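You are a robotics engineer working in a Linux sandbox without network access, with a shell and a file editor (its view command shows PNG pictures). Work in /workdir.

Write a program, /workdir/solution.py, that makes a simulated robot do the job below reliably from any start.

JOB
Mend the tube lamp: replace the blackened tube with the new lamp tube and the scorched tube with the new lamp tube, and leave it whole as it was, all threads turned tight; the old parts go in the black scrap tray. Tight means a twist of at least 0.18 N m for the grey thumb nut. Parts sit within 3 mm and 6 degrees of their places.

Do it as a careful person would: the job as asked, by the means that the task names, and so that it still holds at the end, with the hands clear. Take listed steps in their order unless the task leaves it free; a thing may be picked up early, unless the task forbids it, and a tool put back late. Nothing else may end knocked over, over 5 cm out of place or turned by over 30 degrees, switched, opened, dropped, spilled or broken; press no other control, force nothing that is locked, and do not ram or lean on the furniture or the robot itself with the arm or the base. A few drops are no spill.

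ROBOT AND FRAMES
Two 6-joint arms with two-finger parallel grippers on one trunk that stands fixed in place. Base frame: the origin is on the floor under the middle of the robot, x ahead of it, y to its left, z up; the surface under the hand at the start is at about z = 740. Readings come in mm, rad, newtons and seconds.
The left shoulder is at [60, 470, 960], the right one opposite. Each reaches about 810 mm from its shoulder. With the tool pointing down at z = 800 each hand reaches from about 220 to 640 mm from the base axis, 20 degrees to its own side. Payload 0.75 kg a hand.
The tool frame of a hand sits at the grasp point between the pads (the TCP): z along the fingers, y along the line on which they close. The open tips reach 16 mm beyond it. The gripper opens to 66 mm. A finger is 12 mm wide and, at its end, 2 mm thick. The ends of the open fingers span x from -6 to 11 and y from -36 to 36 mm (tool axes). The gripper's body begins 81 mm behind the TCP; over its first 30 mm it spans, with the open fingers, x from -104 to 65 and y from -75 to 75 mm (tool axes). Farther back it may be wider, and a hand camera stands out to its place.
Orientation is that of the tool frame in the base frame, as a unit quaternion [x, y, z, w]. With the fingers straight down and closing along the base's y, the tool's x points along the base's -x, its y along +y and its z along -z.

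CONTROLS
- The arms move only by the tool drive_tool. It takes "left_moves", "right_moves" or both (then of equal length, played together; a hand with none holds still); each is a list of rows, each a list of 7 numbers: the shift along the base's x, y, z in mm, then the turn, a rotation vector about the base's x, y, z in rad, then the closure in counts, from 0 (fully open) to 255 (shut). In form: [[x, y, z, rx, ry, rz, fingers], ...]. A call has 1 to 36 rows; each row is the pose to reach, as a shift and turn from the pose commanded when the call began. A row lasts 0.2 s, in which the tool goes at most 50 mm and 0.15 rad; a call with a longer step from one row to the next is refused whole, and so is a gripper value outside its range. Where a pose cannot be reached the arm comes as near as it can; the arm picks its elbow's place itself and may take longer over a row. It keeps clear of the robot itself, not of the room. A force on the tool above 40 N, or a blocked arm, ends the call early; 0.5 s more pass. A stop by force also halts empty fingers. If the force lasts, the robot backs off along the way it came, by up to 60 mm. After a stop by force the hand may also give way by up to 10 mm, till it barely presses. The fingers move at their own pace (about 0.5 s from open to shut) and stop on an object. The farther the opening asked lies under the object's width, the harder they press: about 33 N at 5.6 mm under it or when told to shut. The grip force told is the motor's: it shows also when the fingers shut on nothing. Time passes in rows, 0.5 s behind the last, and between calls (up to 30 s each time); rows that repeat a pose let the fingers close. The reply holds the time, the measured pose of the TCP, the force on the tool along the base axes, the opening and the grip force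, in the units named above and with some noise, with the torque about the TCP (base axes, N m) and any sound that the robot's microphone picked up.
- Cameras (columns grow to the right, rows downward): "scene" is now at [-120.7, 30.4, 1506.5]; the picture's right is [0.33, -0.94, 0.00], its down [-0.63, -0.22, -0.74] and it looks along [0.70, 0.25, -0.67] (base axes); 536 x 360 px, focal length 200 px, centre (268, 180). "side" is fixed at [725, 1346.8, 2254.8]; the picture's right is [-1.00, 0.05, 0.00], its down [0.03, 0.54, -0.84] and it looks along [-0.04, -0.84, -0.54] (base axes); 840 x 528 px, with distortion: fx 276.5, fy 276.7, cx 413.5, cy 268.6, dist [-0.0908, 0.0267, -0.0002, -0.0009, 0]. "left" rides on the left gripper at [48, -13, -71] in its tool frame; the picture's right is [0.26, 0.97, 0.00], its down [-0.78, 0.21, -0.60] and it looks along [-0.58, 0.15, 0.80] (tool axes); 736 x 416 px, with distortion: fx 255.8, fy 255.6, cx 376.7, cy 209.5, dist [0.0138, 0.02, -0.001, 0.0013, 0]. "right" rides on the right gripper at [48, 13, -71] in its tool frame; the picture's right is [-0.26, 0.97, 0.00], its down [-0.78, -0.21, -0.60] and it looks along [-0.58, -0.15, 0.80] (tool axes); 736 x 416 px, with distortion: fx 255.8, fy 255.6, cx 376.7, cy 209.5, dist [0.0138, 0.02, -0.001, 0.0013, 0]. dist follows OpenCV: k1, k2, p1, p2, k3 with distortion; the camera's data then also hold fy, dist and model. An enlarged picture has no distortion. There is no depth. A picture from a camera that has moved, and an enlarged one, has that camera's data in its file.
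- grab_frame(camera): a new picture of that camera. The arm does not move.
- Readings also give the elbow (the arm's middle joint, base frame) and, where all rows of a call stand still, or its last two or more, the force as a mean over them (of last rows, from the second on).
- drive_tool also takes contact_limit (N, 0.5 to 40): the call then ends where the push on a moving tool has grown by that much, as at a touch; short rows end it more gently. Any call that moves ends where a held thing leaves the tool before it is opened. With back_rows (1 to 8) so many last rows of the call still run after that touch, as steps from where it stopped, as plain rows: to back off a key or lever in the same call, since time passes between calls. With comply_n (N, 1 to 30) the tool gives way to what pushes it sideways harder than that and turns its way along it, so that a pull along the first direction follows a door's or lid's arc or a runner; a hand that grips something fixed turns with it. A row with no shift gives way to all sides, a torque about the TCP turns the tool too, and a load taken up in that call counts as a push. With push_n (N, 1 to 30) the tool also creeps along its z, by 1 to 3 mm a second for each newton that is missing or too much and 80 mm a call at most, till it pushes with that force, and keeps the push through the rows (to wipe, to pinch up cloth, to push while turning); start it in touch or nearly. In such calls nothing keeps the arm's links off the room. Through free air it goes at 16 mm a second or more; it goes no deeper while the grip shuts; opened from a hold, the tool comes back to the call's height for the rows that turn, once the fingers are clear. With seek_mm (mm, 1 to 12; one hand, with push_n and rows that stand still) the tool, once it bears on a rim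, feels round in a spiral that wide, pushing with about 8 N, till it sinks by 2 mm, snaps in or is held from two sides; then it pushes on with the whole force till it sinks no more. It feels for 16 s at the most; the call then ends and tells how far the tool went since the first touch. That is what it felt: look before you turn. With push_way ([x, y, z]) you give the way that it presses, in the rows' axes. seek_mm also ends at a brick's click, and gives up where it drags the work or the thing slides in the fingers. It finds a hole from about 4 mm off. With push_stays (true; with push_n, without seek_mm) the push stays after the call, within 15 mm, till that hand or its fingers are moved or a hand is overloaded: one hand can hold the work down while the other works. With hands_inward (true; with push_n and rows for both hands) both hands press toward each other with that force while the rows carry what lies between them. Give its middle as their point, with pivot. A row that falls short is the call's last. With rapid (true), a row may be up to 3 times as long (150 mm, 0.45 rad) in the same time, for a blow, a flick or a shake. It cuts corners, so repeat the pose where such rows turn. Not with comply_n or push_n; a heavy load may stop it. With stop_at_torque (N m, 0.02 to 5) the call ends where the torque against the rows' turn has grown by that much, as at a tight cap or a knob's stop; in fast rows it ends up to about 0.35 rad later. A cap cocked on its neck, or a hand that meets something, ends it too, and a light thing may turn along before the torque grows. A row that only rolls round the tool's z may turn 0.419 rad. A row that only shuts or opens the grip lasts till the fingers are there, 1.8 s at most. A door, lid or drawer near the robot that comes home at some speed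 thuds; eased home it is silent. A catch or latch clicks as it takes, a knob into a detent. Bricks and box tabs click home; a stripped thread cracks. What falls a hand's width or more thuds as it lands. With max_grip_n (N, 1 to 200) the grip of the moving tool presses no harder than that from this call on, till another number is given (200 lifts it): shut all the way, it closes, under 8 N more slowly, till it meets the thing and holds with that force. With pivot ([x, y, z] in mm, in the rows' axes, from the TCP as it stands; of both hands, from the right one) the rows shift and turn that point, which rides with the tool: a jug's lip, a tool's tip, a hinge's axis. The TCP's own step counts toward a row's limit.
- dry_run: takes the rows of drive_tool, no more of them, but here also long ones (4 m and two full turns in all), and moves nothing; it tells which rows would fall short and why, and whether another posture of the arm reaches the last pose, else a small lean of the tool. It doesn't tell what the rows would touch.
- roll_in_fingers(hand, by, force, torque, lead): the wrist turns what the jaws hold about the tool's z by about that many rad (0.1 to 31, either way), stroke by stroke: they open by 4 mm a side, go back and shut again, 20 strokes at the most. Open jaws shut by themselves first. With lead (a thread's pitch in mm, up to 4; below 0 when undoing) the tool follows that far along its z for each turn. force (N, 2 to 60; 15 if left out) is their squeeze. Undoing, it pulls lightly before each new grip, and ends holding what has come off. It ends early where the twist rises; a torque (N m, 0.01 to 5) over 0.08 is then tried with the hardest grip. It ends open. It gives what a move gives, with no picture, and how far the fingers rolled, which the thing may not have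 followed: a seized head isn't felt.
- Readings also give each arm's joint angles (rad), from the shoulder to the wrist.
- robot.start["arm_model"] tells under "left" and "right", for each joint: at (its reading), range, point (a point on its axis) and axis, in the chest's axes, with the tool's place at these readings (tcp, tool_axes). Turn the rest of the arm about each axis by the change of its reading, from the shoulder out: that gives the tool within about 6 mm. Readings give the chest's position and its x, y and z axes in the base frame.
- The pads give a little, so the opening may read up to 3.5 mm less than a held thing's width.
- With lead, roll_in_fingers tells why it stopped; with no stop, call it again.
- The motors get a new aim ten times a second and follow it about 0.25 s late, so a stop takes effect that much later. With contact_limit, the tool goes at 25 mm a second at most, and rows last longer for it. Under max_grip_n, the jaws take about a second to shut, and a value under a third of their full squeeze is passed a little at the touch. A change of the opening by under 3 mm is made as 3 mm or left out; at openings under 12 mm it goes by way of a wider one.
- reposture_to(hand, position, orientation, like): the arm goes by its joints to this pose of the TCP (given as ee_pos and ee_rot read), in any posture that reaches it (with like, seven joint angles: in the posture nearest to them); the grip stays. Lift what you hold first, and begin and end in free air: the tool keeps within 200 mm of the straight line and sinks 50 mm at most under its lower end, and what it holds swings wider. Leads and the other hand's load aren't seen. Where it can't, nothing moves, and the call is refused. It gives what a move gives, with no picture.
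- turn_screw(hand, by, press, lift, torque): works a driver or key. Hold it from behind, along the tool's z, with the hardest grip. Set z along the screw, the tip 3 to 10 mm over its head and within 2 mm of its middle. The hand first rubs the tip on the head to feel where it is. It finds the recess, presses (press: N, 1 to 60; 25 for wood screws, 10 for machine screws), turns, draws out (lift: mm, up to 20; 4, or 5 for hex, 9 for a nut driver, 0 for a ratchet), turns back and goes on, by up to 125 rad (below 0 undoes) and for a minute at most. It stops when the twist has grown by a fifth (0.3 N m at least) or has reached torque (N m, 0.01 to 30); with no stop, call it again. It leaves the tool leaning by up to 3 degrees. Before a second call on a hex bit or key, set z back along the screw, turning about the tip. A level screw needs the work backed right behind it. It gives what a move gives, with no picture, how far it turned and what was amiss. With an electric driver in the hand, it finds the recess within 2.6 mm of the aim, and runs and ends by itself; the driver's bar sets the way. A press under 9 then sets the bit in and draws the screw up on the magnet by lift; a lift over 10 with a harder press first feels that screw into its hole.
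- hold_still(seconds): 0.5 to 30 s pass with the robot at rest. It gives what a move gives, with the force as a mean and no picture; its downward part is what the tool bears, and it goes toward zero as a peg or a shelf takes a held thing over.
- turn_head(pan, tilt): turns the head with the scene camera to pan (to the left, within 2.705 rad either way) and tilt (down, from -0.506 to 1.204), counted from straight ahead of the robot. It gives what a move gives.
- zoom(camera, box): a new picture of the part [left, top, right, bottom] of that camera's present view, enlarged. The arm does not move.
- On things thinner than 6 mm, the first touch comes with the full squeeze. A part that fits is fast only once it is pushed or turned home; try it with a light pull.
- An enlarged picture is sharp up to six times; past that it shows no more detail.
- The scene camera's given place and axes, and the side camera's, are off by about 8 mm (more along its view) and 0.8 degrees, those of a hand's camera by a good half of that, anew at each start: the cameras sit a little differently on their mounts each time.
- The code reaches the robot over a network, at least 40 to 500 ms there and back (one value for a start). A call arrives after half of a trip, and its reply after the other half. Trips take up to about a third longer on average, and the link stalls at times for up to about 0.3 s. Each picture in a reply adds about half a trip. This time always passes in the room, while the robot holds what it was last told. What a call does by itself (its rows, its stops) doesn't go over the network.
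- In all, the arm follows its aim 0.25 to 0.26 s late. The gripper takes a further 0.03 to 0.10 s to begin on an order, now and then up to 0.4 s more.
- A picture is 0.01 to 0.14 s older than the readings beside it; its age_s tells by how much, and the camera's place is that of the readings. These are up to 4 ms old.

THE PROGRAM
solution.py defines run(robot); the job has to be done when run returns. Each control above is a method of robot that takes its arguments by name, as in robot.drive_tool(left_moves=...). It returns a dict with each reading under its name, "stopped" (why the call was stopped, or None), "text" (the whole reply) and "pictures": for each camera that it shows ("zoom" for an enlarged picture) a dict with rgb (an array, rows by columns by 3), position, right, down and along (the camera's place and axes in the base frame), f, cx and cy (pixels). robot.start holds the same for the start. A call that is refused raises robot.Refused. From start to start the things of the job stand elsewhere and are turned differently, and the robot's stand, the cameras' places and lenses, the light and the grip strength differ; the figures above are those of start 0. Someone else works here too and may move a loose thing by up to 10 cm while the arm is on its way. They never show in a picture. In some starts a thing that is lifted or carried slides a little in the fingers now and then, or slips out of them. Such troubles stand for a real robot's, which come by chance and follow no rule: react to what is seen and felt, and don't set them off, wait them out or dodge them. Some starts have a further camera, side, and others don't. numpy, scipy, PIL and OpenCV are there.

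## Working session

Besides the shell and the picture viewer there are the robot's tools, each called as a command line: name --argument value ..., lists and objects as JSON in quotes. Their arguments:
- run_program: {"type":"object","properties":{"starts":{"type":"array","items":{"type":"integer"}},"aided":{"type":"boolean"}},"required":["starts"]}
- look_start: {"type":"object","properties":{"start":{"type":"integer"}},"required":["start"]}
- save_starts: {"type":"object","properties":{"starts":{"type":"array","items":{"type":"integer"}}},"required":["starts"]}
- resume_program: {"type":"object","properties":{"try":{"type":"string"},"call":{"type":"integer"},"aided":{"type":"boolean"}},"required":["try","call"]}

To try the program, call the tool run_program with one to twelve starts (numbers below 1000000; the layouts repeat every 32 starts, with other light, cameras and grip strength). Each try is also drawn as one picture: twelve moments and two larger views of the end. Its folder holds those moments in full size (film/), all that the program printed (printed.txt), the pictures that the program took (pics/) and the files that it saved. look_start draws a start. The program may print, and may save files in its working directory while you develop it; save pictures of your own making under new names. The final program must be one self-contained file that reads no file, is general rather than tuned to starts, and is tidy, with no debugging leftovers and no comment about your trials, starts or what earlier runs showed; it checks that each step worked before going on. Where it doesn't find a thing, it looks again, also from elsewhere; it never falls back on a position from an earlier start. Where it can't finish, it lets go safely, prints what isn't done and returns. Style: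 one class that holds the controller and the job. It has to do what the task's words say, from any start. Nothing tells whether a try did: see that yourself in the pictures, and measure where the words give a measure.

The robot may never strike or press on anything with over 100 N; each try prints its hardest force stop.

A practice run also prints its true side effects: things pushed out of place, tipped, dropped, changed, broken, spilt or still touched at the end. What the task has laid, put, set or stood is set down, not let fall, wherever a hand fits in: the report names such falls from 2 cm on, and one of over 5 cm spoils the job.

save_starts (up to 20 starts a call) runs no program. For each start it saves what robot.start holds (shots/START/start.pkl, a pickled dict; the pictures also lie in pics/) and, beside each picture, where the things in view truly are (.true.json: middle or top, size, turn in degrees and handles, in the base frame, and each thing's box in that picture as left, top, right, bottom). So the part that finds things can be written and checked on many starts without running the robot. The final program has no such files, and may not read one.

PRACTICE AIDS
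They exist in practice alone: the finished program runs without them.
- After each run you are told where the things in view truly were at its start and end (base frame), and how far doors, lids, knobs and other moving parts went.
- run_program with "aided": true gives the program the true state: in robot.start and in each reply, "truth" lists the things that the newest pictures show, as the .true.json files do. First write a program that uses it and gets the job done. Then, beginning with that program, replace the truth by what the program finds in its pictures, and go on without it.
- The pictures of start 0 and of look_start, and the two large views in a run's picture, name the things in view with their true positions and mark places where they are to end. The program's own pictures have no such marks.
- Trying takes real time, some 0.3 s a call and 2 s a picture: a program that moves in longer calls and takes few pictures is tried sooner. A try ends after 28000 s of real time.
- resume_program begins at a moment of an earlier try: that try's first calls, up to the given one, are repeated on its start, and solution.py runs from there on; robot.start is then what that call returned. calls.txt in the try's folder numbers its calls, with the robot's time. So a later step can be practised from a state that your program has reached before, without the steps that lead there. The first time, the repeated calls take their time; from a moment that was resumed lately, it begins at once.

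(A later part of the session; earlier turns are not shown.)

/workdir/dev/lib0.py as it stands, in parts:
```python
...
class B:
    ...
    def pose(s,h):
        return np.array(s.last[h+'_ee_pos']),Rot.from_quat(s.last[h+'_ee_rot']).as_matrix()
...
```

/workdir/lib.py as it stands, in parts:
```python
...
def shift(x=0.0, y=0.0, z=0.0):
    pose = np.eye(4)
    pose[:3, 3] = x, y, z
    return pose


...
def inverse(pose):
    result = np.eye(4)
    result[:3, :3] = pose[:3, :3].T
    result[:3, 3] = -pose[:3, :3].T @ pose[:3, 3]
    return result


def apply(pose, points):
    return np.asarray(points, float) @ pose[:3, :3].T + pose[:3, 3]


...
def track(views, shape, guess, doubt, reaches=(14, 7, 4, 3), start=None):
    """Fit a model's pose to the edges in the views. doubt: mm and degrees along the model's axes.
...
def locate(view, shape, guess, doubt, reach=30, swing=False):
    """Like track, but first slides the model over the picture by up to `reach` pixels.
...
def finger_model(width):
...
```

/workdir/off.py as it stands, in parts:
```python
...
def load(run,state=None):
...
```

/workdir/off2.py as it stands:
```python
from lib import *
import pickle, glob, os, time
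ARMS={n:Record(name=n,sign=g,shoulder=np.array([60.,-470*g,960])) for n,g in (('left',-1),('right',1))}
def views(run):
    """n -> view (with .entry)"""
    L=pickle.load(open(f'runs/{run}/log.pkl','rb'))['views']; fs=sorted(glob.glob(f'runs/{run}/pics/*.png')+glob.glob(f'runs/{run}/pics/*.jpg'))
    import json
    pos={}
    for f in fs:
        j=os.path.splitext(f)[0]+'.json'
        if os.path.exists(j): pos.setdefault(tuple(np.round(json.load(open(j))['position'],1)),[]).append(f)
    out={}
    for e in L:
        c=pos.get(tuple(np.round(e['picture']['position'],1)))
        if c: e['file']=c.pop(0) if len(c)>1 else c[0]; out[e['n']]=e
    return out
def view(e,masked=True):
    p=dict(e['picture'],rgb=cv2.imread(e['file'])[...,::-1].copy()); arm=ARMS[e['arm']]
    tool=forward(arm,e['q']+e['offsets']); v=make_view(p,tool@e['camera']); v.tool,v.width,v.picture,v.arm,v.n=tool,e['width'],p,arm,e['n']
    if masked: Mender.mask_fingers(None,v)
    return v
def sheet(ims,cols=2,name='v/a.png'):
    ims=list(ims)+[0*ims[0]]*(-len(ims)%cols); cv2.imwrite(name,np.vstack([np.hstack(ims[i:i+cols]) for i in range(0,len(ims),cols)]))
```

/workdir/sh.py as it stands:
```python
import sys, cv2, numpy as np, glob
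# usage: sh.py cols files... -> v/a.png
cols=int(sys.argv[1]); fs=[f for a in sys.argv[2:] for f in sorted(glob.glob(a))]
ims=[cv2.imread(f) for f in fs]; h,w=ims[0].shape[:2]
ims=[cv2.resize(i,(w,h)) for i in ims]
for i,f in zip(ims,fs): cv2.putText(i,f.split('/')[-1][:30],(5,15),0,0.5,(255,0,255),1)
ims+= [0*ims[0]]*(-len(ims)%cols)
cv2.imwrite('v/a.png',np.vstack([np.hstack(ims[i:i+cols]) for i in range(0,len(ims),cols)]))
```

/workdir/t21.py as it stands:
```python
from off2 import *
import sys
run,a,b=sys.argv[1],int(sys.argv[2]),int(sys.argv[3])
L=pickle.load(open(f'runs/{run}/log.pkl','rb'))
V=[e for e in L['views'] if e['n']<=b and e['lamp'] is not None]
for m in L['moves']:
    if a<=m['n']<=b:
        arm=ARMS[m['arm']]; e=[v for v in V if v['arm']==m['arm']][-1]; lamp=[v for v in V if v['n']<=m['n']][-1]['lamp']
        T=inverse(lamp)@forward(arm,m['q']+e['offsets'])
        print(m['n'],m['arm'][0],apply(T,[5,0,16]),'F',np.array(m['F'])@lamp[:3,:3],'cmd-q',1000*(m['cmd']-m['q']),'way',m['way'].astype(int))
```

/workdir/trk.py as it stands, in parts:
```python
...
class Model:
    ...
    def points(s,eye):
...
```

```bash
cd /workdir && r=runs/037_start82; awk '/<384>/,0' $r/out.txt | grep -v -E " gap|loose" | sed -n '22,48p' | cut -c1-150; ./py sh.py 2 $r/d044[5-9]*lamp* $r/d045*lamp* $r/d046[0-6]*lamp*; ls $r/d04[4-6]*lamp*
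```

```text
  [438] r fix lamp share 0.90 sup 308 sc 202 cov 0.52 sp 0.2 moved [3.1 3.1 1. ] [-0.5 -0.1  0.4]
holder 2 [116. 137.] (20, 40, -90) 32.0 0.12
  [440] r fix lamp share 0.82 sup 190 sc 109 cov 0.52 sp 0.6 moved [-1.3  1.5 -1.2] [ 0.8 -0.2 -0.1]
[445] r holding t=999 p=[-2.4  0.4  0. ] F=[ 5.2 -2.4 25.5] Tz=0.11 w=0.0 f=23.6
  [447] l fix lamp share 0.97 sup 135 sc 96 cov 0.20 sp 0.2 moved [-1.9 -3.2  0.1] [-0.5  0.2  0.2]
  [449] l held new tube share 0.75 sup 50 sc 26 cov 0.37 sp 0.6 moved [-0.   0.9 -0.5] [ 0.   0.1 -0.4]
  [450] l fix lamp share 0.92 sup 199 sc 135 cov 0.27 sp 0.2 moved [-0.4 -0.  -0.1] [ 0.3  0.  -0.3]
  [452] l held new tube share 0.75 sup 53 sc 30 cov 0.39 sp 0.8 moved [-0.3  2.9 -1.2] [-2.8 -0.3  1. ]
  [453] l fix lamp share 0.89 sup 129 sc 85 cov 0.18 sp 0.4 moved [ 0.3 -0.4  0.7] [0.  0.  0.4]
  [459] l held new tube share 0.70 sup 51 sc 28 cov 0.37 sp 0.6 moved [-0.2  0.5 -0.2] [-0.2 -0.   0.2]
  [460] l fix lamp share 0.84 sup 117 sc 78 cov 0.17 sp 0.2 moved [ 0.   0.2 -0.6] [-0.1  0.1 -0.2]
[460] l entered [-0.9 -7.2 -1. ] t=1019 p=[26.  57.5 79.6] F=[-5.2  7.4  1.6] Tz=-0.07 w=30.9 f=32.1
  [462] l held new tube share 0.64 sup 46 sc 23 cov 0.33 sp 0.7 moved [0.1 0.  0.1] [-0.2 -0.   0.1]
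  [463] l fix lamp share 0.82 sup 99 sc 64 cov 0.15 sp 0.2 moved [-0.2  0.   0.2] [-0.1 -0.1  0. ]
  [465] l held new tube share 0.69 sup 50 sc 26 cov 0.36 sp 0.6 moved [-0.1 -0.  -0. ] [-0.1  0.1  0.2]
  [466] l fix lamp share 0.79 sup 94 sc 61 cov 0.14 sp 0.2 moved [0.2 0.1 0.4] [-0.1  0.1  0.2]
[466] l push 0 [-3.   2.4 -3.4] t=1024 p=[23.9 67.  76.9] F=[  3.1 -11.5  -5.5] Tz=0.08 w=30.9 f=33.3
  [469] l held new tube share 0.69 sup 43 sc 20 cov 0.32 sp 0.6 moved [ 0.2 -2.1 -1.1] [-0.1 -0.1  0.8]
  [470] l fix lamp share 0.77 sup 101 sc 56 cov 0.15 sp 0.2 moved [-3.3  1.8 -0.1] [ 0.3 -0.1 -1.1]
[470] l push 4 [ 2.9 -7.6 -3.4] t=1029 p=[30.1 59.4 78.3] F=[-11.7   3.1   2.1] Tz=0.13 w=30.8 f=32.5
  [473] l held new tube share 0.82 sup 55 sc 28 cov 0.41 sp 0.8 moved [-0.7  0.3 -6.2] [ 3.2  0.7 -1.5]
  [474] l fix lamp share 0.78 sup 92 sc 55 cov 0.14 sp 0.2 moved [-4.   1.4 -0.4] [-0.  -0.  -1.7]
[474] l push 7 [ -5.9   1.8 -11.1] t=1033 p=[22.1 68.6 75.9] F=[-8.8 -0.6  3.4] Tz=0.26 w=30.8 f=32.9
  [477] l held new tube share 0.73 sup 52 sc 28 cov 0.38 sp 0.9 moved [0.4 2.4 6.5] [-0.7 -0.3  0.6]
  [478] l fix lamp share 0.71 sup 98 sc 49 cov 0.14 sp 0.2 moved [-5.8  2.   0.2] [ 0.4 -0.2 -2.4]
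[478] l push 10 [ 3.4  1.1 -0.6] t=1039 p=[31.  66.6 81.2] F=[-5.6 -4.7  2.3] Tz=-0.03 w=30.8 f=32.5
  [481] l held new tube share 0.64 sup 41 sc 21 cov 0.30 sp 0.7 moved [ 0.1  0.7 -0.2] [ 0.1 -0.1  0.6]
runs/037_start82/d0440_fix_lamp.jpg
runs/037_start82/d0447_fix_lamp.jpg
runs/037_start82/d0450_fix_lamp.jpg
runs/037_start82/d0453_fix_lamp.jpg
runs/037_start82/d0460_fix_lamp.jpg
runs/037_start82/d0463_fix_lamp.jpg
runs/037_start82/d0466_fix_lamp.jpg
```

View /workdir/v/a.png

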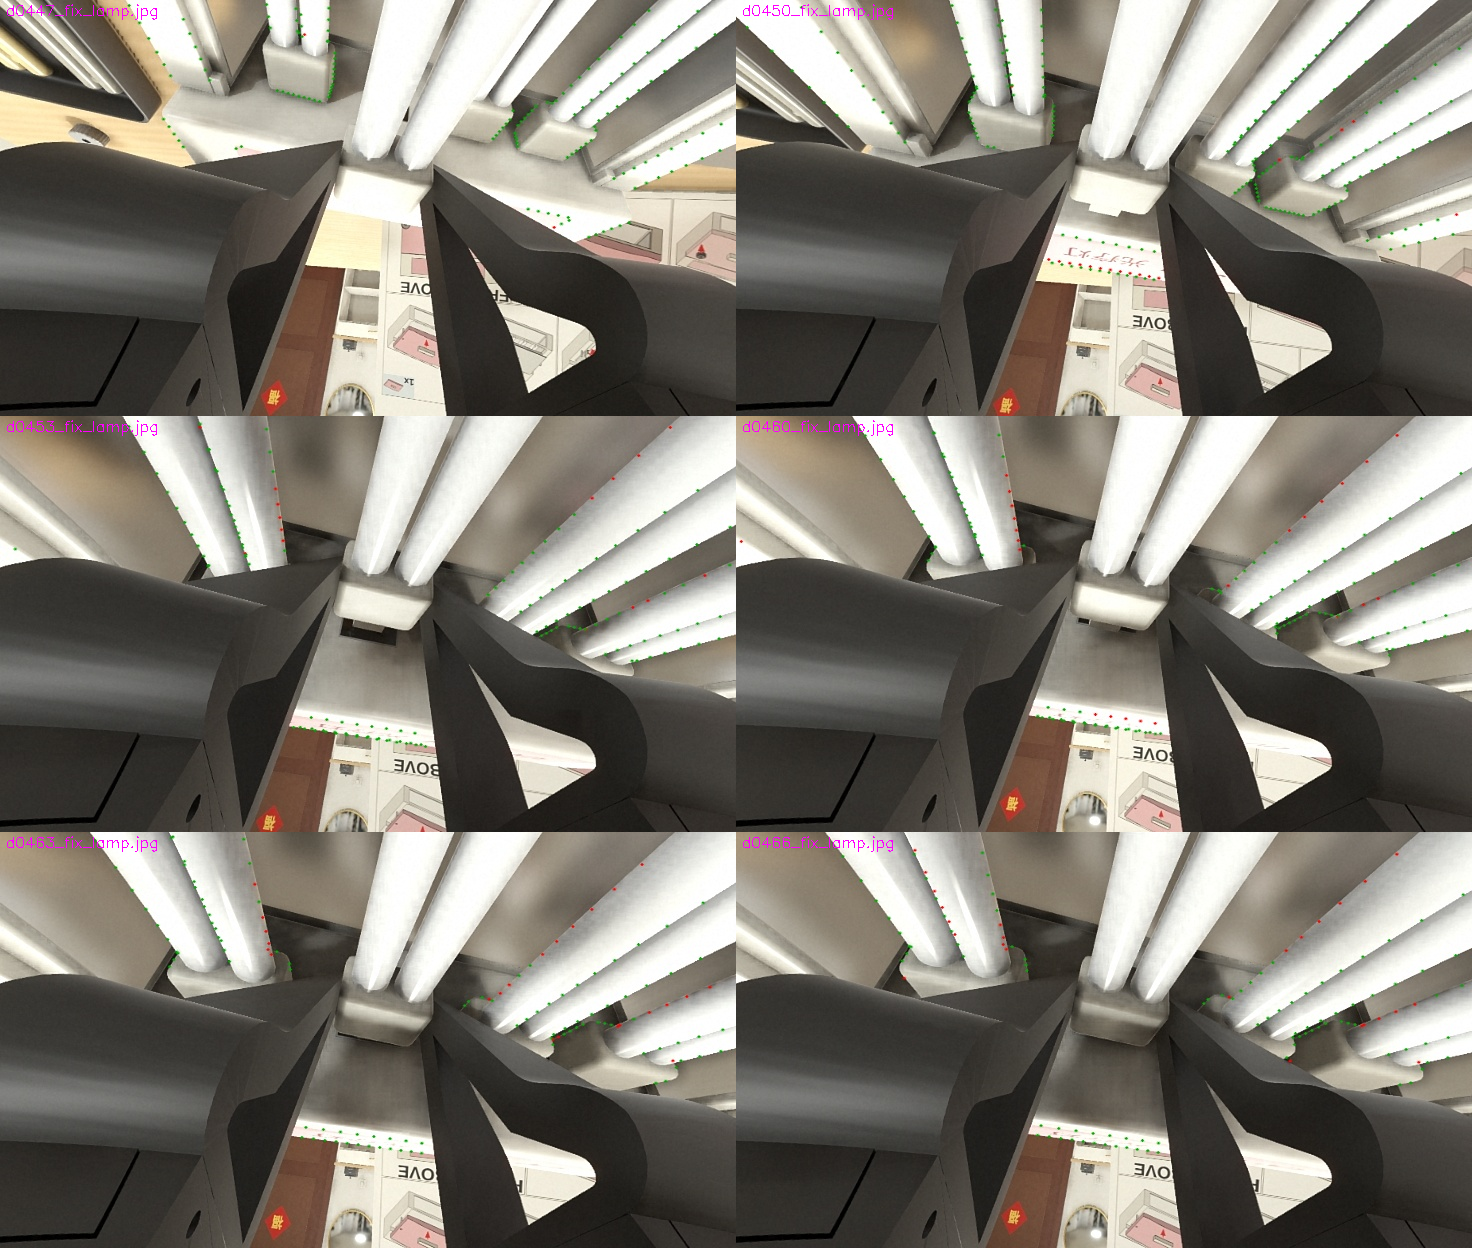

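```bash
cd /workdir && r=runs/037_start82; awk '/<384>/,0' $r/out.txt | grep -v -E " gap" | sed -n '17,31p' | cut -c1-150; cat > t29.py <<'E'
import sys,cv2,glob,numpy as np
# crops of overlays: cols scale x0 y0 x1 y1 files
cols,sc,x0,y0,x1,y1=map(float,sys.argv[1:7]); cols=int(cols); ims=[]
for f in [f for a in sys.argv[7:] for f in sorted(glob.glob(a))]:
    im=cv2.resize(cv2.imread(f)[int(y0):int(y1),int(x0):int(x1)],None,fx=sc,fy=sc,interpolation=cv2.INTER_CUBIC); cv2.putText(im,f.split('/')[-1][:22],(5,15),0,.5,(255,0,255),1); ims.append(im)
ims+=[0*ims[0]]*(-len(ims)%cols); cv2.imwrite('v/a.png',np.vstack([np.hstack(ims[i:i+cols]) for i in range(0,len(ims),cols)]))
E
./py t29.py 3 2 270 20 510 240 $r/d04[23]*new_tube* $r/d0452*
```

```text
  [427] l fix new tube share 0.96 sup 68 sc 44 cov 0.45 sp 0.5 moved [ 0.4 -0.5  0. ] [-0.2 -0.2 -0.1]
  [429] l fix new tube share 0.89 sup 66 sc 42 cov 0.46 sp 0.6 moved [ 0.1 -0.6  0.7] [ 0.  -0.1  0.3]
[431] l closed in t=971 p=[ 0.8 -0.5 -0.4] F=[ 5.6 -0.5 -4.1] Tz=-0.03 w=43.8 f=0.1
[432] l grasped new tube t=972 p=[  2.  -14.4  11.7] F=[ 4.3 -0.8  0.8] Tz=-0.01 w=30.9 f=33.5
      loose 20.9 0.63 tight 17.5 0.59
  [434] l held new tube share 0.59 sup 43 sc 18 cov 0.30 sp 0.6 moved [ 0.6  1.  -1.2] [-0.3  0.   0.4]
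  [438] r fix lamp share 0.90 sup 308 sc 202 cov 0.52 sp 0.2 moved [3.1 3.1 1. ] [-0.5 -0.1  0.4]
holder 2 [116. 137.] (20, 40, -90) 32.0 0.12
  [440] r fix lamp share 0.82 sup 190 sc 109 cov 0.52 sp 0.6 moved [-1.3  1.5 -1.2] [ 0.8 -0.2 -0.1]
[445] r holding t=999 p=[-2.4  0.4  0. ] F=[ 5.2 -2.4 25.5] Tz=0.11 w=0.0 f=23.6
  [447] l fix lamp share 0.97 sup 135 sc 96 cov 0.20 sp 0.2 moved [-1.9 -3.2  0.1] [-0.5  0.2  0.2]
      loose 27.5 0.73 tight 26.1 0.75
  [449] l held new tube share 0.75 sup 50 sc 26 cov 0.37 sp 0.6 moved [-0.   0.9 -0.5] [ 0.   0.1 -0.4]
  [450] l fix lamp share 0.92 sup 199 sc 135 cov 0.27 sp 0.2 moved [-0.4 -0.  -0.1] [ 0.3  0.  -0.3]
      loose 30.2 0.75 tight 21.9 0.70
```

View /workdir/v/a.png

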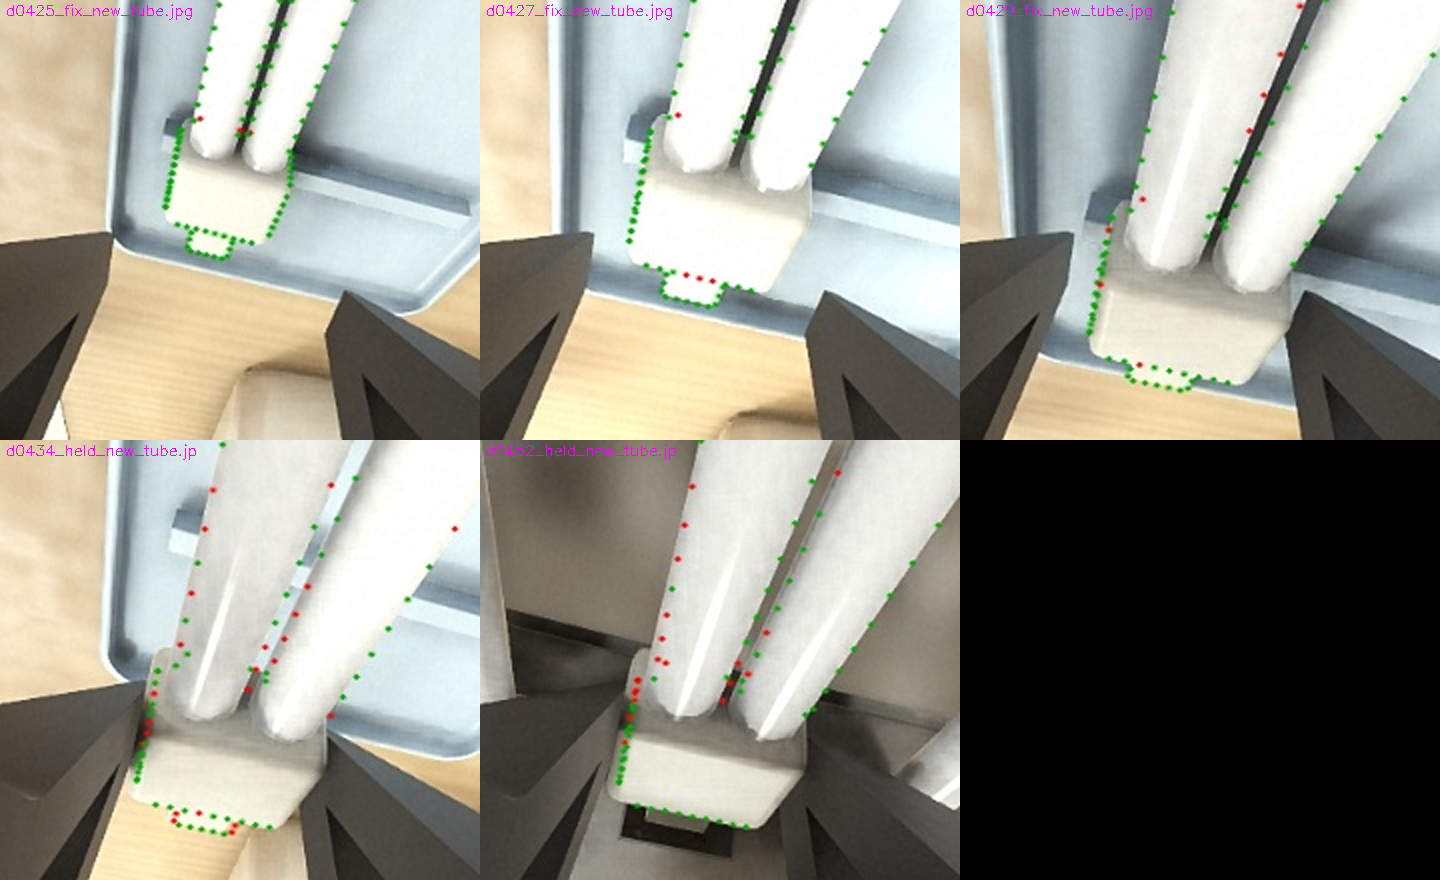

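```bash
cd /workdir && cat > t30.py <<'E'
from off2 import *
import glob
for run in sorted(glob.glob('runs/037_*')):
    V=pickle.load(open(run+'/log.pkl','rb'))['views']; D={}
    for e in V:
        for tag,rel in e['items']:
            if tag.startswith('held'):
                H=e['camera']@rel; k=int(abs(H[1,:3]).argmax()); a=H[:3,k]*np.sign(H[1,k]); c={'hood':[0,0,126],'refl':[0,0,93],'nut':[0,0,7]}.get(tag[5:9],[0,-12,0])
                D.setdefault((e['arm'][0],'tube' if 'tube' in tag else tag[5:9]),[]).append([apply(H,c)[1],*np.degrees(a[[0,2]])])
    print(run[14:],' '.join(f'{k[0]}{k[1]}{np.median(v,0)}' for k,v in sorted(D.items())).replace('  ',' '))
E
./py t30.py; r=runs/037_start87; awk '/<455>/,0' $r/out.txt | grep -v -E " gap" | sed -n '6,40p' | cut -c1-150
```

```text
120 lnut[-0.3 -0.  0.1] ltube[-0.  0.5 0.2] rhood[ 0.3 -0.1 0.1] rnut[-0.4 -0. -0.2] rrefl[-0.1 0. -0.1] rtube[-0.1 0. -0.1]
66 lhood[-0.3 0.4 -0.7] lnut[ 0.2 -0. -0.1] lrefl[ 0.2 0.1 -0.2] ltube[0.1 0.6 1.9] rtube[ 0.4 0.1 -0.6]
70 lhood[-0.2 -0.  0.1] lnut[0.1 0. 0.1] lrefl[ 0.1 -0.2 0.3] ltube[-0.2 0.2 0.5] rnut[ 0.2 -0. -0.2] rtube[-0.4 -0.4 0.1]
82 lhood[-0.2 0.1 -0.1] lnut[-0.1 0. -0.1] lrefl[0.1 0.1 0.3] ltube[ 1.5 2. -1.3] rnut[ 0.5 -0. -0. ] rtube[-0.2 -0.2 0.2]
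84 lhood[-0.2 0.1 0.2] lnut[ 0.6 -0.  0.1] lrefl[ 0.1 0.1 -0.5] ltube[-0.1 0.4 0.4] rtube[-0.3 -0.4 -0.1]
87 lnut[-0.2 0. -0. ] ltube[-0.1 0.4 0.4] rhood[ 0.2 -0.1 0.3] rnut[ 0.2 -0. -0.1] rrefl[-0.2 -0.3 0. ] rtube[ 0.2 0. -0.2]
92 lnut[0. 0. 0.1] ltube[0. 0.7 0.2] rhood[ 0.2 -0.  0. ] rrefl[-0.1 -0.2 0.1] rtube[-0. -0.1 -0.1]
93 lnut[ 2.9 -0. -0.1]
97 lnut[-0.1 0.  0.2] ltube[-0.1 0.  0.4] rhood[ 0.3 -0.3 0.2] rrefl[-0.2 -0.2 -0. ] rtube[-0.3 -0.2 0.1]
99 lnut[-0.1 0. -0. ] ltube[-0.1 0.1 0.4] rhood[ 0. -0.  0.3] rnut[-0.1 -0. -0.1] rrefl[-0.1 -0.1 0. ] rtube[-0.2 -0.2 0. ]
   seated? [-0.1 -0.3  0.1] [-1.1  0.1  0.3] 44
CHECKPOINT scorc 465 944.3
CHECKPOINT change_tubes 467 951.4
  [470] r fix lamp share 0.93 sup 373 sc 254 cov 0.47 sp 0.2 moved [ 0.3  2.4 -0.4] [-0.  -0.  -0.1]
  [473] r fix reflector share 0.94 sup 120 sc 83 cov 0.63 sp 0.4 moved [ 0.9  2.4 -4.7] [-5.2 -0.5  0.8]
  [475] r fix reflector share 0.95 sup 116 sc 80 cov 0.56 sp 0.3 moved [-0.1 -0.1 -0.2] [-0.1  0.   0. ]
  [477] r fix reflector share 0.90 sup 99 sc 69 cov 0.51 sp 0.4 moved [-0.9 -0.1 -0.5] [0.1 0.  0. ]
[479] r closed in t=976 p=[ 0.7 -0.3  0.2] F=[-8.9 -1.1  1. ] Tz=0.0 w=25.8 f=0.0
[480] r grasped reflector t=977 p=[  1.6  -0.5 108. ] F=[-2.6 -0.7  0.6] Tz=0.03 w=7.1 f=32.7
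    <481> stopped in row 7 (right hand): the held thing left the tool; the commanded pose is now the measured one
Trying again: the reflector slipped out of the fingers
  [496] r fix lamp share 0.94 sup 372 sc 251 cov 0.47 sp 0.2 moved [ 0.  -0.  -0.2] [ 0.  -0.   0.1]
  [499] r fix reflector share 0.39 sup 42 sc -6 cov 0.23 sp 1.8 moved [  3.    8.2 -33.7] [ 3.9 -0.6 -1.4]
  [501] r find reflector share 0.69 sup 100 sc 49 cov 0.60 sp 0.9 moved [ 95.7 153.9  41.5] [  7.5   0.1 -20.4]
  [503] r find reflector share 0.88 sup 89 sc 58 cov 0.57 sp 1.0 moved [ 114.  -166.9  -79. ] [ 4.5 -1.4 -0.3]
  [505] r fix reflector share 0.81 sup 100 sc 50 cov 0.53 sp 0.5 moved [-7.9 10.9 -6.3] [ 0.3  2.5 -1.3]
  [507] r fix reflector share 0.69 sup 68 sc 32 cov 0.35 sp 0.4 moved [ -1.4 -11.5   5.3] [ 0.1 -2.9  2.5]
Trying again: the reflector has gone from its place
  [518] r fix lamp share 0.93 sup 370 sc 251 cov 0.47 sp 0.2 moved [ 0.1 -0.3 -0. ] [-0.1 -0.  -0. ]
  [521] r fix reflector share 0.76 sup 87 sc 48 cov 0.48 sp 0.5 moved [ 6.3 -2.6 -2.7] [ 1.1  2.2 -1.8]
  [523] r fix reflector share 0.75 sup 84 sc 45 cov 0.42 sp 0.4 moved [ 1.8 -1.4  2.5] [-0.2 -0.6 -0.3]
  [525] r fix reflector share 0.66 sup 78 sc 36 cov 0.38 sp 0.3 moved [-0.3  2.  -6.9] [-7.1  0.4 -0. ]
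[527] r closed in t=1079 p=[-1.1  0.5  0.2] F=[0.  0.6 2.6] Tz=0.05 w=25.8 f=0.0
Trying again: the fingers missed the reflector
Traceback (most recent call last):
  File "solution.py", line 1922, in mend
    step()
    ~~~~^^
  File "solution.py", line 1897, in close_up
    self.attempt(self.refit_plate, self.reflector, [(0, 5, 50), (0, 5, 12), (0, 0, 8)], open_lamp(reflector=True))
    ~~~~~~~~~~~~^^^^^^^^^^^^^^^^^^^^^^^^^^^^^^^^^^^^^^^^^^^^^^^^^^^^^^^^^^^^^^^^^^^^^^^^^^^^^^^^^^^^^^^^^^^^^^^^^^
  File "solution.py", line 1864, in attempt
    return step(*arguments)
  File "solution.py", line 1622, in refit_plate
    arm, grip = self.choose_grip(plate, plate.pose, lamp.pose)
```

```bash
cd /workdir && r=runs/037_start87; grep -E "^ *48[01] |^48[01]" $r/calls.txt | cut -c1-300; cat > t31.py <<'E'
from off2 import *
import sys, functools
V=functools.cache(views)
ims=[]
for x in sys.argv[2:]:
    r,n=x.split(':'); r=r if '_' in r else '037_start'+r; n=min(k for k in V(r) if k>=int(n)); im=cv2.imread(V(r)[n]['file']); cv2.putText(im,f'{r} {n}',(5,15),0,.5,(255,0,255),1); ims.append(im)
sheet(ims,int(sys.argv[1]))
E
./py sh.py 2 $r/d0477* $r/d0499* $r/d0501* $r/d0503* $r/d0505* $r/d0525*
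```

```text
480 977.0 s drive_tool
481 979.4 s drive_tool
```

View /workdir/v/a.png

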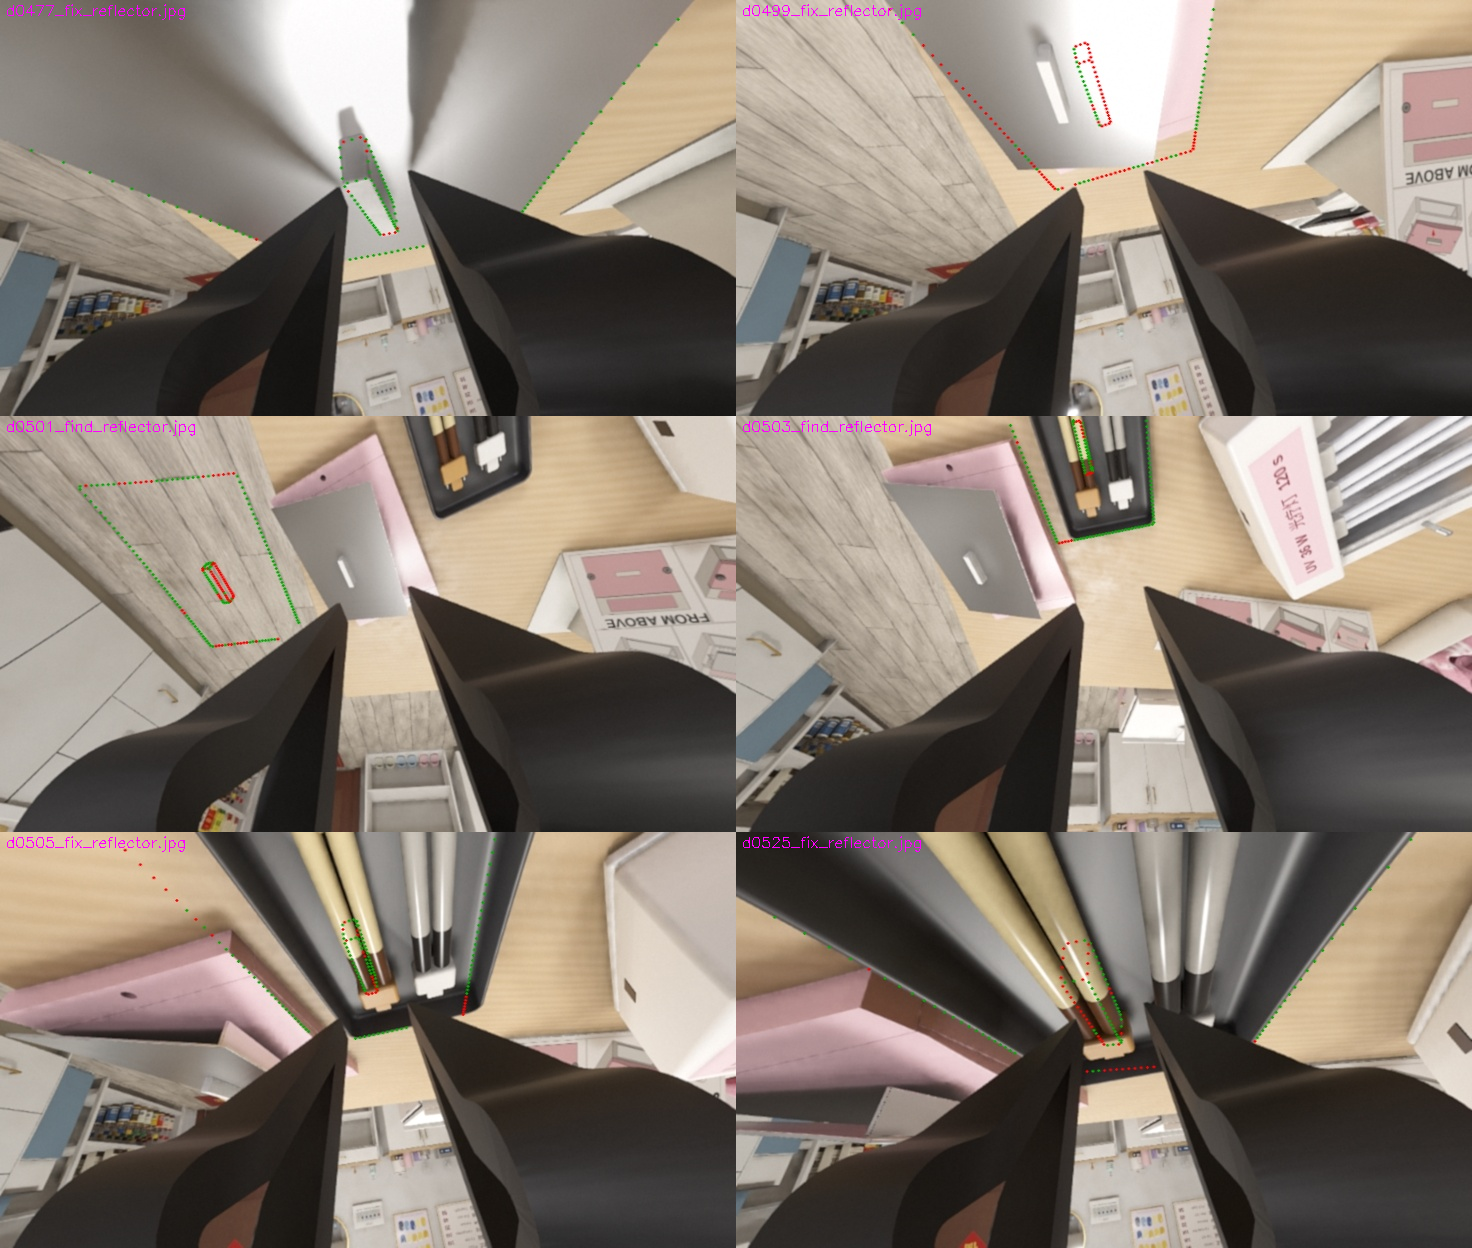

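```bash
cd /workdir && r=runs/037_start93; awk '/CHECKPOINT arrange/,/Traceback/' $r/out.txt | grep -v -E " gap$|loose|fix lamp share 0.9" | sed -E 's/ share ([0-9.]+) sup [0-9]+ sc [0-9]+ cov [0-9.]+ sp [0-9.]+/ \1/' | cut -c1-135 | tail -n +10 | head -56; grep -E "^plan|dragged|unloaded" $r/out.txt | cut -c1-130
```

```text
[145] l undone 4.64 t=332 p=[-2.7  3.8 23.7] F=[ 9.  -0.5 -0.2] Tz=0.0 w=24.5 f=22.5
[147] l pulled: gap -0.6 short 5.1 share 0.79 61 0.3 t=333 p=[-5.9  2.  26.5] F=[ -1.6   2.9 -10.4] Tz=0.03 w=24.5 f=22.7
[151] l undone 5.57 t=347 p=[-2.6  3.3 24. ] F=[10.4 -1.8 -1.6] Tz=-0.06 w=24.5 f=22.5
[153] l pulled: gap -1.4 short 6.5 share 0.86 65 0.3 t=348 p=[-5.6  2.5 26.1] F=[  0.3   2.3 -10.2] Tz=0.02 w=24.5 f=22.3
[156] l undone 6.49 t=360 p=[-4.1  3.9 24.2] F=[ 7.1 -0.9 -0.4] Tz=0.03 w=24.5 f=22.1
[158] l pulled: gap 7.1 short -0.3 share 0.84 48 0.3 t=362 p=[-3.5 -5.8 33.8] F=[ 4.3 -2.3 -3. ] Tz=-0.01 w=24.5 f=22.6
  [162] l held nut 0.88 moved [-0.5  2.9  2.5] [ 0.1  5.7 -0. ]
[164] l down 1 t=377 p=[ 1.7 -5.6 -6.4] F=[-13.3  -4.5  26.8] Tz=0.19 w=24.5 f=22.6
  [171] l fix lamp 0.89 moved [-5.6 -2.  -0.7] [-0.3 -1.  -0. ]
[177] l closed in t=402 p=[ 0.6  1.2 -4.1] F=[-8.8 11.  14. ] Tz=0.2 w=44.6 f=0.1
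Trying again: the fingers don't get round the lamp
  [190] l fix lamp 0.89 moved [-0.4  1.4  0.3] [ 0.4  0.2 -0. ]
  [192] l fix lamp 0.89 moved [-0.7 -0.  -0.7] [-0.2  0.1  0. ]
[194] l closed in t=432 p=[ 0.1  0.5 -3.7] F=[-8.7  8.3  9.7] Tz=0.19 w=44.5 f=0.1
  [196] l fix lamp 0.89 moved [ 6.9 -2.5  0.8] [0.2 0.4 0.5]
[201] l undone 0.93 t=446 p=[ 0.4  3.5 23.3] F=[11.5 -9.5 -0.6] Tz=0.02 w=24.5 f=21.4
  [203] l fix lamp 0.87 moved [-0.7  2.2 -0.6] [0.  0.  0.3]
[208] l undone 1.86 t=463 p=[-2.5  2.8 23.9] F=[ 6.2 -5.7  0.9] Tz=-0.03 w=24.7 f=23.0
  [210] l fix lamp 0.85 moved [0.8 1.  0.1] [0.  0.  0.8]
    <215> stopped in row 1 (left hand): the force on the tool passed its limit at 40 N (the readings are from after the stop); the comm
Trying again: the left arm was stopped
  [231] l fix lamp 0.82 moved [-4.7  1.8  0.1] [-0.6 -0.8 -0.7]
  [233] l fix lamp 0.85 moved [-0.5  1.1 -0.7] [0.3 0.3 0.2]
  [235] l fix lamp 0.86 moved [-0.3  0.1  0.6] [-0.2 -0.   0.1]
[237] l closed in t=520 p=[-0.5 -2.3 -1.4] F=[-8.6  6.6 14.5] Tz=0.27 w=44.1 f=0.1
  [239] l fix lamp 0.88 moved [ 5.9 -2.   0.2] [0.5 0.5 0.2]
[244] l undone 2.78 t=534 p=[-2.   2.5 23.7] F=[ 5.2 -3.   2. ] Tz=0.0 w=24.5 f=22.7
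  [246] l fix lamp 0.89 moved [ 0.8  0.8 -0.2] [-0.  -0.   0.5]
[251] l undone 3.71 t=552 p=[-1.1  2.5 23.7] F=[ 8.6 -6.4 -0.4] Tz=-0.02 w=24.5 f=22.1
[255] l undone 4.64 t=564 p=[-3.1  3.4 23.9] F=[ 4.4 -2.1  0.9] Tz=-0.04 w=24.5 f=22.6
[257] l pulled: gap -0.3 short 5.7 share 0.83 35 1.8 t=566 p=[-5.8  4.5 25.9] F=[ -0.7   3.7 -11.7] Tz=-0.01 w=24.5 f=22.2
  [259] l fix lamp 0.86 moved [1.4 0.8 0.1] [ 0.  -0.   0.3]
[261] l undone 5.57 t=580 p=[-4.   3.9 24. ] F=[ 5.4 -3.3  0.6] Tz=0.02 w=24.5 f=21.2
[263] l pulled: gap -1.9 short 5.8 share 0.88 36 1.8 t=581 p=[-6.2  5.1 26.8] F=[  0.1   5.5 -11.7] Tz=0.0 w=24.5 f=20.8
  [265] l fix lamp 0.86 moved [ 2.4  1.4 -0.2] [-0.   0.   0.8]
[270] l undone 6.49 t=599 p=[-2.   3.5 23.8] F=[ 7.5 -4.7 -2.4] Tz=0.0 w=24.8 f=21.8
[272] l pulled: gap 4.2 short 3.5 share 0.79 41 1.9 t=601 p=[-3.8 -5.6 30. ] F=[ 1.7 -1.9 -4.6] Tz=-0.01 w=24.8 f=22.9
    <273> heard: thud
[278] l undone 7.42 t=618 p=[-1.7  3.8 23.5] F=[ 8.9 -6.6 -3.3] Tz=-0.08 w=5.2 f=33.2
Trying again: the fingers missed the nut
[296] l closed in t=653 p=[-1.2 -0.1  0.5] F=[ 1.9 -1.9 -2.6] Tz=0.0 w=44.3 f=0.2
[303] l undone 7.42 t=668 p=[-2.   2.3 25.7] F=[ 7.8 -7.9  0.2] Tz=-0.06 w=5.2 f=33.2
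Trying again: the fingers missed the nut
    <321> stopped in row 2 (left hand): the force on the tool passed its limit at 40 N (the readings are from after the stop); the comm
Trying again: the left arm was stopped
  [340] l fix lamp 0.89 moved [-0.2  0.5 -0.8] [ 0.  -0.1  0.1]
[342] l closed in t=738 p=[-3.   1.2 -1.2] F=[ 8.3 -8.9 -1.5] Tz=0.02 w=44.3 f=0.1
[349] l undone 7.42 t=753 p=[-2.5  1.9 26. ] F=[ 8.2 -7.3  0.1] Tz=-0.02 w=5.2 f=32.5
Trying again: the fingers missed the nut
Traceback (most recent call last):
plan [10.  10.   0.   0.   0.  -1.2] [ 390. -110.] 9.984498977661133 14.172292959748379
[73] l unloaded t=145 p=[ 0.7  0.5 -1.3] F=[  1.2  -1.5 -12.8] Tz=0.07 w=17.5 f=33.0
[75] l dragged -7.6 t=156 p=[17.5 -0.3 -2.3] F=[ 4.2  1.2 -7.2] Tz=0.96 w=25.6 f=32.3
[76] l dragged -5.0 t=158 p=[13.2 -0.3 -3. ] F=[-5.1  9.4 -6.5] Tz=0.73 w=23.4 f=33.1
[77] l dragged -0.6 t=160 p=[-6.4  0.3 -3.3] F=[-6.4  9.3 -7.4] Tz=0.4 w=22.5 f=32.9
plan [30.  20.   0.   0.   0.  -0.5] [ 330. -140.] 20.0 10.711021910427856
[94] l unloaded t=205 p=[ 1.8  0.2 -2.7] F=[  4.   -3.8 -10.5] Tz=-0.06 w=17.5 f=33.0
[95] l dragged -5.4 t=210 p=[10.  -3.2 -1.7] F=[-7.4  7.2 -8.1] Tz=0.7 w=17.8 f=33.2
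[96] l dragged -4.2 t=212 p=[10.3 -2.3 -1.8] F=[-4.2  7.2 -7.3] Tz=0.71 w=17.8 f=32.8
[97] l dragged -2.1 t=215 p=[ 6.3 -1.  -3.1] F=[-4.6  9.1 -9.6] Tz=0.6 w=18.2 f=33.1
plan None [ 340. -130.] 24.9844970703125 -3.6866421230547157
```

```bash
cd /workdir && r=runs/037_start93; grep -h "camera" runs/037_start*/out.txt | cut -c1-45 | paste - -; sed -n 3p $r/out.txt; ./py sh.py 2 $r/d0162* $r/d0175* $r/d0196* $r/d0210*; ./py t21.py 037_start93 208 216 | cut -c1-140
```

```text
left camera [ 49.4 -15.  -75.4] 0.99022303797	right camera [ 43.6  12.4 -61.9] 0.9952516643
left camera [ 49.5 -12.5 -73.9] 0.99348262172	right camera [ 44.6   5.6 -70.6] 0.9993396917
left camera [ 52.8 -15.  -76.6] 0.99134471876	right camera [ 59.5  12.1 -77.7] 0.9985497263
left camera [ 46.5 -13.9 -72.5] 0.99140655538	right camera [ 45.9  15.8 -77.1] 0.9972552807
left camera [ 51.9 -17.1 -77.9] 0.99430691611	right camera [ 51.4  11.2 -65.6] 0.9962178115
left camera [ 51.6 -16.3 -75.7] 0.99061009755	right camera [ 55.3  14.2 -67.3] 0.9971977328
left camera [ 46.   -8.8 -69.9] 0.99656286196	right camera [ 54.1  10.2 -71.4] 0.9968807574
left camera [ 52.5 -11.1 -71.6] 0.96694296085	right camera [ 48.4  13.3 -70.9] 0.9826968761
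left camera [ 49.7 -17.1 -65.2] 0.99575255318	right camera [ 50.4  14.1 -69.9] 0.9978078422
left camera [ 46.7 -12.7 -68.6] 0.98815966337	right camera [ 48.2   7.4 -71.5] 0.9969446364
[-1.1 -1.   0.3  2.6  1.5 -0.4] [ 0.3  0.2 -0.3 -0.4  1.   1.3] [442.5 137.5] -56.106457156055846 20
211 l [123.3   3.7 115.3] F [  0.5 -15.7  14.2] cmd-q [ -6.7  13.5  -8.9  -1.8 -10.8 -13.1] way [-1  1 -1 -1  1  1]
212 l [123.3   3.8 115.3] F [ 1.2 -5.8 20.8] cmd-q [ -6.9  15.9   5.   -2.7 -17.1 -31.3] way [-1  1  1 -1 -1 -1]
213 l [123.1   3.9 115.2] F [ -0.6 -17.8  17.3] cmd-q [ -7.5  16.5 -12.   -1.8 -17.6 -33.1] way [-1  1 -1 -1 -1 -1]
214 l [123.2   4.  115.2] F [ -0.2 -14.8  18.1] cmd-q [ -7.9  14.3  -7.1  -0.9 -23.6 -34.9] way [-1  1 -1 -1 -1 -1]
```

View /workdir/v/a.png

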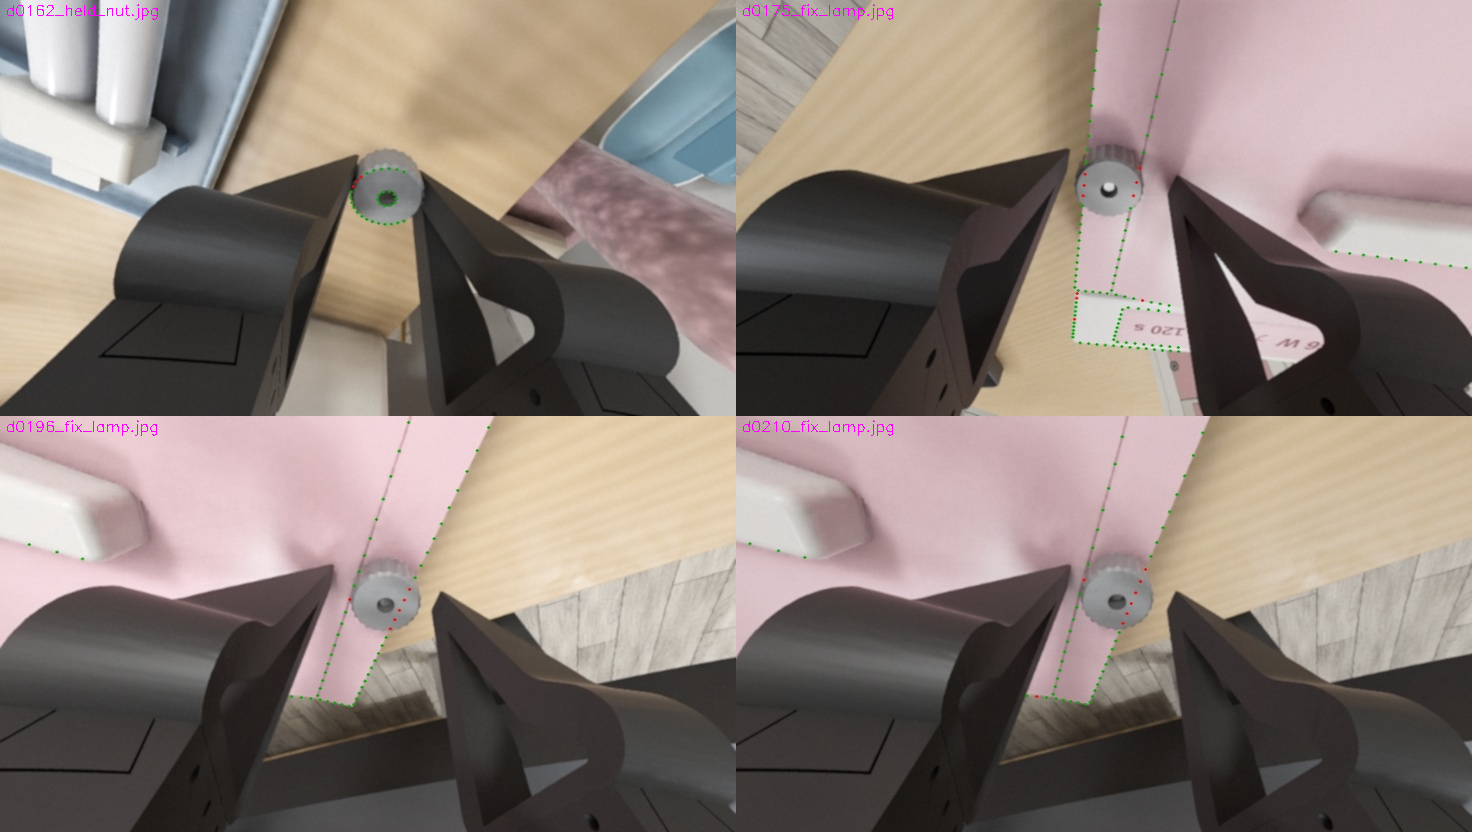

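```bash
cd /workdir && cat > t32.py <<'E'
from off2 import *
import sys
def fingers(run,ns):
    V=views(run)
    for n in ns:
        n=min(k for k in V if k>=n); e=V[n]; v=view(e,False); v.pose=e['camera']; full=finger_model(v.width); out=[]
        for s in (-1,1):
            sh=Record(**{k:(x[np.sign(full.points[:,1])==s] if isinstance(x,np.ndarray) and len(x)==len(full.points) else x) for k,x in vars(full).items()})
            f=locate(v,sh,np.eye(4),(1,5,1,.2,.2,.2),20); out.append(f'{f.pose[:3,3]} {f.share:.2f}')
        print(run[9:],n,v.width,*out)
fingers('037_start93',[3,8,40,66,70,80,92,100,110,140,162,175,196,340])
fingers('037_start92',[8,40,66,100,162,300,700])
E
./py t32.py
```

```text
93 4 66.1 [-1.6  4.7 -0.6] 0.98 [-1.6  0.3 -0.4] 1.00
93 8 66.1 [-1.6  4.7 -0.6] 0.98 [-1.5  0.3 -0.4] 1.00
93 40 66.1 [1.2 3.8 0.7] 1.00 [-0.1  0.1  0.2] 1.00
93 67 40.0 [0.9 3.1 0.5] 1.00 [0.1 1.  0.2] 1.00
93 82 47.9 [1.1 3.3 0.6] 0.98 [0.1 0.7 0.2] 1.00
93 82 47.9 [1.1 3.3 0.6] 0.98 [0.1 0.7 0.2] 1.00
93 102 44.1 [1.  3.2 0.5] 1.00 [0.1 0.9 0.2] 1.00
93 102 44.1 [1.  3.2 0.5] 1.00 [0.1 0.9 0.2] 1.00
93 110 44.1 [1.  3.1 0.5] 1.00 [0.1 0.9 0.2] 1.00
93 142 44.5 [1.  3.2 0.5] 0.98 [0.1 0.8 0.2] 1.00
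93 162 24.5 [0.7 2.4 0.3] 0.93 [0.3 1.4 0.1] 0.87
93 175 44.3 [1.  3.2 0.5] 0.98 [0.1 0.9 0.2] 1.00
93 196 44.5 [1.  3.2 0.5] 0.93 [0.2 0.7 0.2] 0.98
93 340 44.3 [1.  3.2 0.5] 0.98 [0.1 0.8 0.2] 1.00
92 8 66.0 [ 1.7 -4.3  0.4] 1.00 [ 1.7 -3.3  0.6] 1.00
92 40 66.0 [ 0.1  0.1 -0.1] 1.00 [-0.  -0.  -0.1] 1.00
92 67 40.1 [-0.  0. -0.] 1.00 [-0. -0. -0.] 1.00
92 103 44.4 [ 0.1 -0.  -0. ] 0.88 [ 0. -0. -0.] 0.98
92 166 44.4 [ 0.  -0.1 -0. ] 1.00 [ 0. -0. -0.] 0.95
92 304 35.0 [-0.1 -0.1  0. ] 0.99 [-0.   0.1 -0. ] 1.00
92 723 24.5 [ 0.  0. -0.] 0.94 [-0.1 -0.  -0.1] 0.93
```

```bash
cd /workdir && cat > t33.py <<'E'
from off2 import *
import sys
def calib(run,name):
    V=views(run); es=[e for n,e in sorted(V.items()) if e['arm']==name and e['lamp'] is None]; vs=[view(e,False) for e in es]
    shape=finger_model(vs[0].width)
    for v,e in zip(vs,es): v.pose=e['camera']
    t0=time.time()
    starts=[locate(v,shape,np.eye(4),(4,4,4,.6,.6,.6),25).pose for v in vs[:3]]
    fits=[track(vs,shape,s,(4,4,4,.5,.5,.5),(6,4,3)) for s in starts]
    old=max(fits,key=lambda f:f.score)
    more=[track(vs,shape,np.eye(4),(5,5,5,.5,.5,.5),(8,5,3),old.pose@shift(*d)) for d in [(0,0,0),(0,2,0),(0,-2,0),(2.5,0,-4),(-2.5,0,4),(2.5,2,-4),(-2.5,2,4),(2.5,-2,-4),(-2.5,-2,4)]]
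    print(run,name[0],len(vs),'old %.0f %.3f'%(old.score,old.share),(inverse(old.pose)@es[0]['camera'])[:3,3],[round(f.score) for f in more],(inverse(max(more,key=lambda f:f.score).pose)@es[0]['camera'])[:3,3],'%.0fs'%(time.time()-t0))
for r in sys.argv[1:]:
    for a in ('left','right'): calib(r,a)
E
./py t33.py 037_start93 037_start92 037_start66 034_start93
```

```text
037_start93 l 7 old 527 0.967 [ 52.5 -11.1 -71.6] [520, 534, 520, 520, 520, 445, 532, 293, 243] [ 54.1 -16.4 -77.7] 1s
037_start93 r 6 old 488 0.983 [ 48.4  13.3 -70.9] [487, 487, 487, 487, 487, 459, 266, 404, 279] [ 48.4  13.3 -70.9] 1s
037_start92 l 7 old 588 0.997 [ 46.   -8.8 -69.9] [587, 587, 587, 587, 587, 485, 324, 506, 343] [ 46.   -8.8 -69.9] 1s
037_start92 r 6 old 491 0.997 [ 54.1  10.2 -71.4] [489, 489, 489, 489, 489, 432, 286, 409, 265] [ 54.2  10.2 -71.4] 1s
037_start66 l 7 old 563 0.993 [ 49.5 -12.5 -73.9] [560, 560, 560, 560, 560, 473, 298, 539, 330] [ 49.4 -12.4 -74. ] 1s
037_start66 r 6 old 509 0.999 [ 44.6   5.6 -70.6] [506, 506, 506, 506, 506, 457, 299, 422, 273] [ 44.6   5.6 -70.6] 1s
034_start93 l 7 old 523 0.958 [ 52.6 -11.1 -71.5] [515, 530, 515, 515, 515, 450, 530, 290, 255] [ 54.2 -16.5 -77.7] 1s
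034_start93 r 6 old 492 0.987 [ 48.4  13.3 -70.9] [492, 492, 492, 492, 492, 461, 267, 409, 284] [ 48.4  13.3 -70.9] 1s
```

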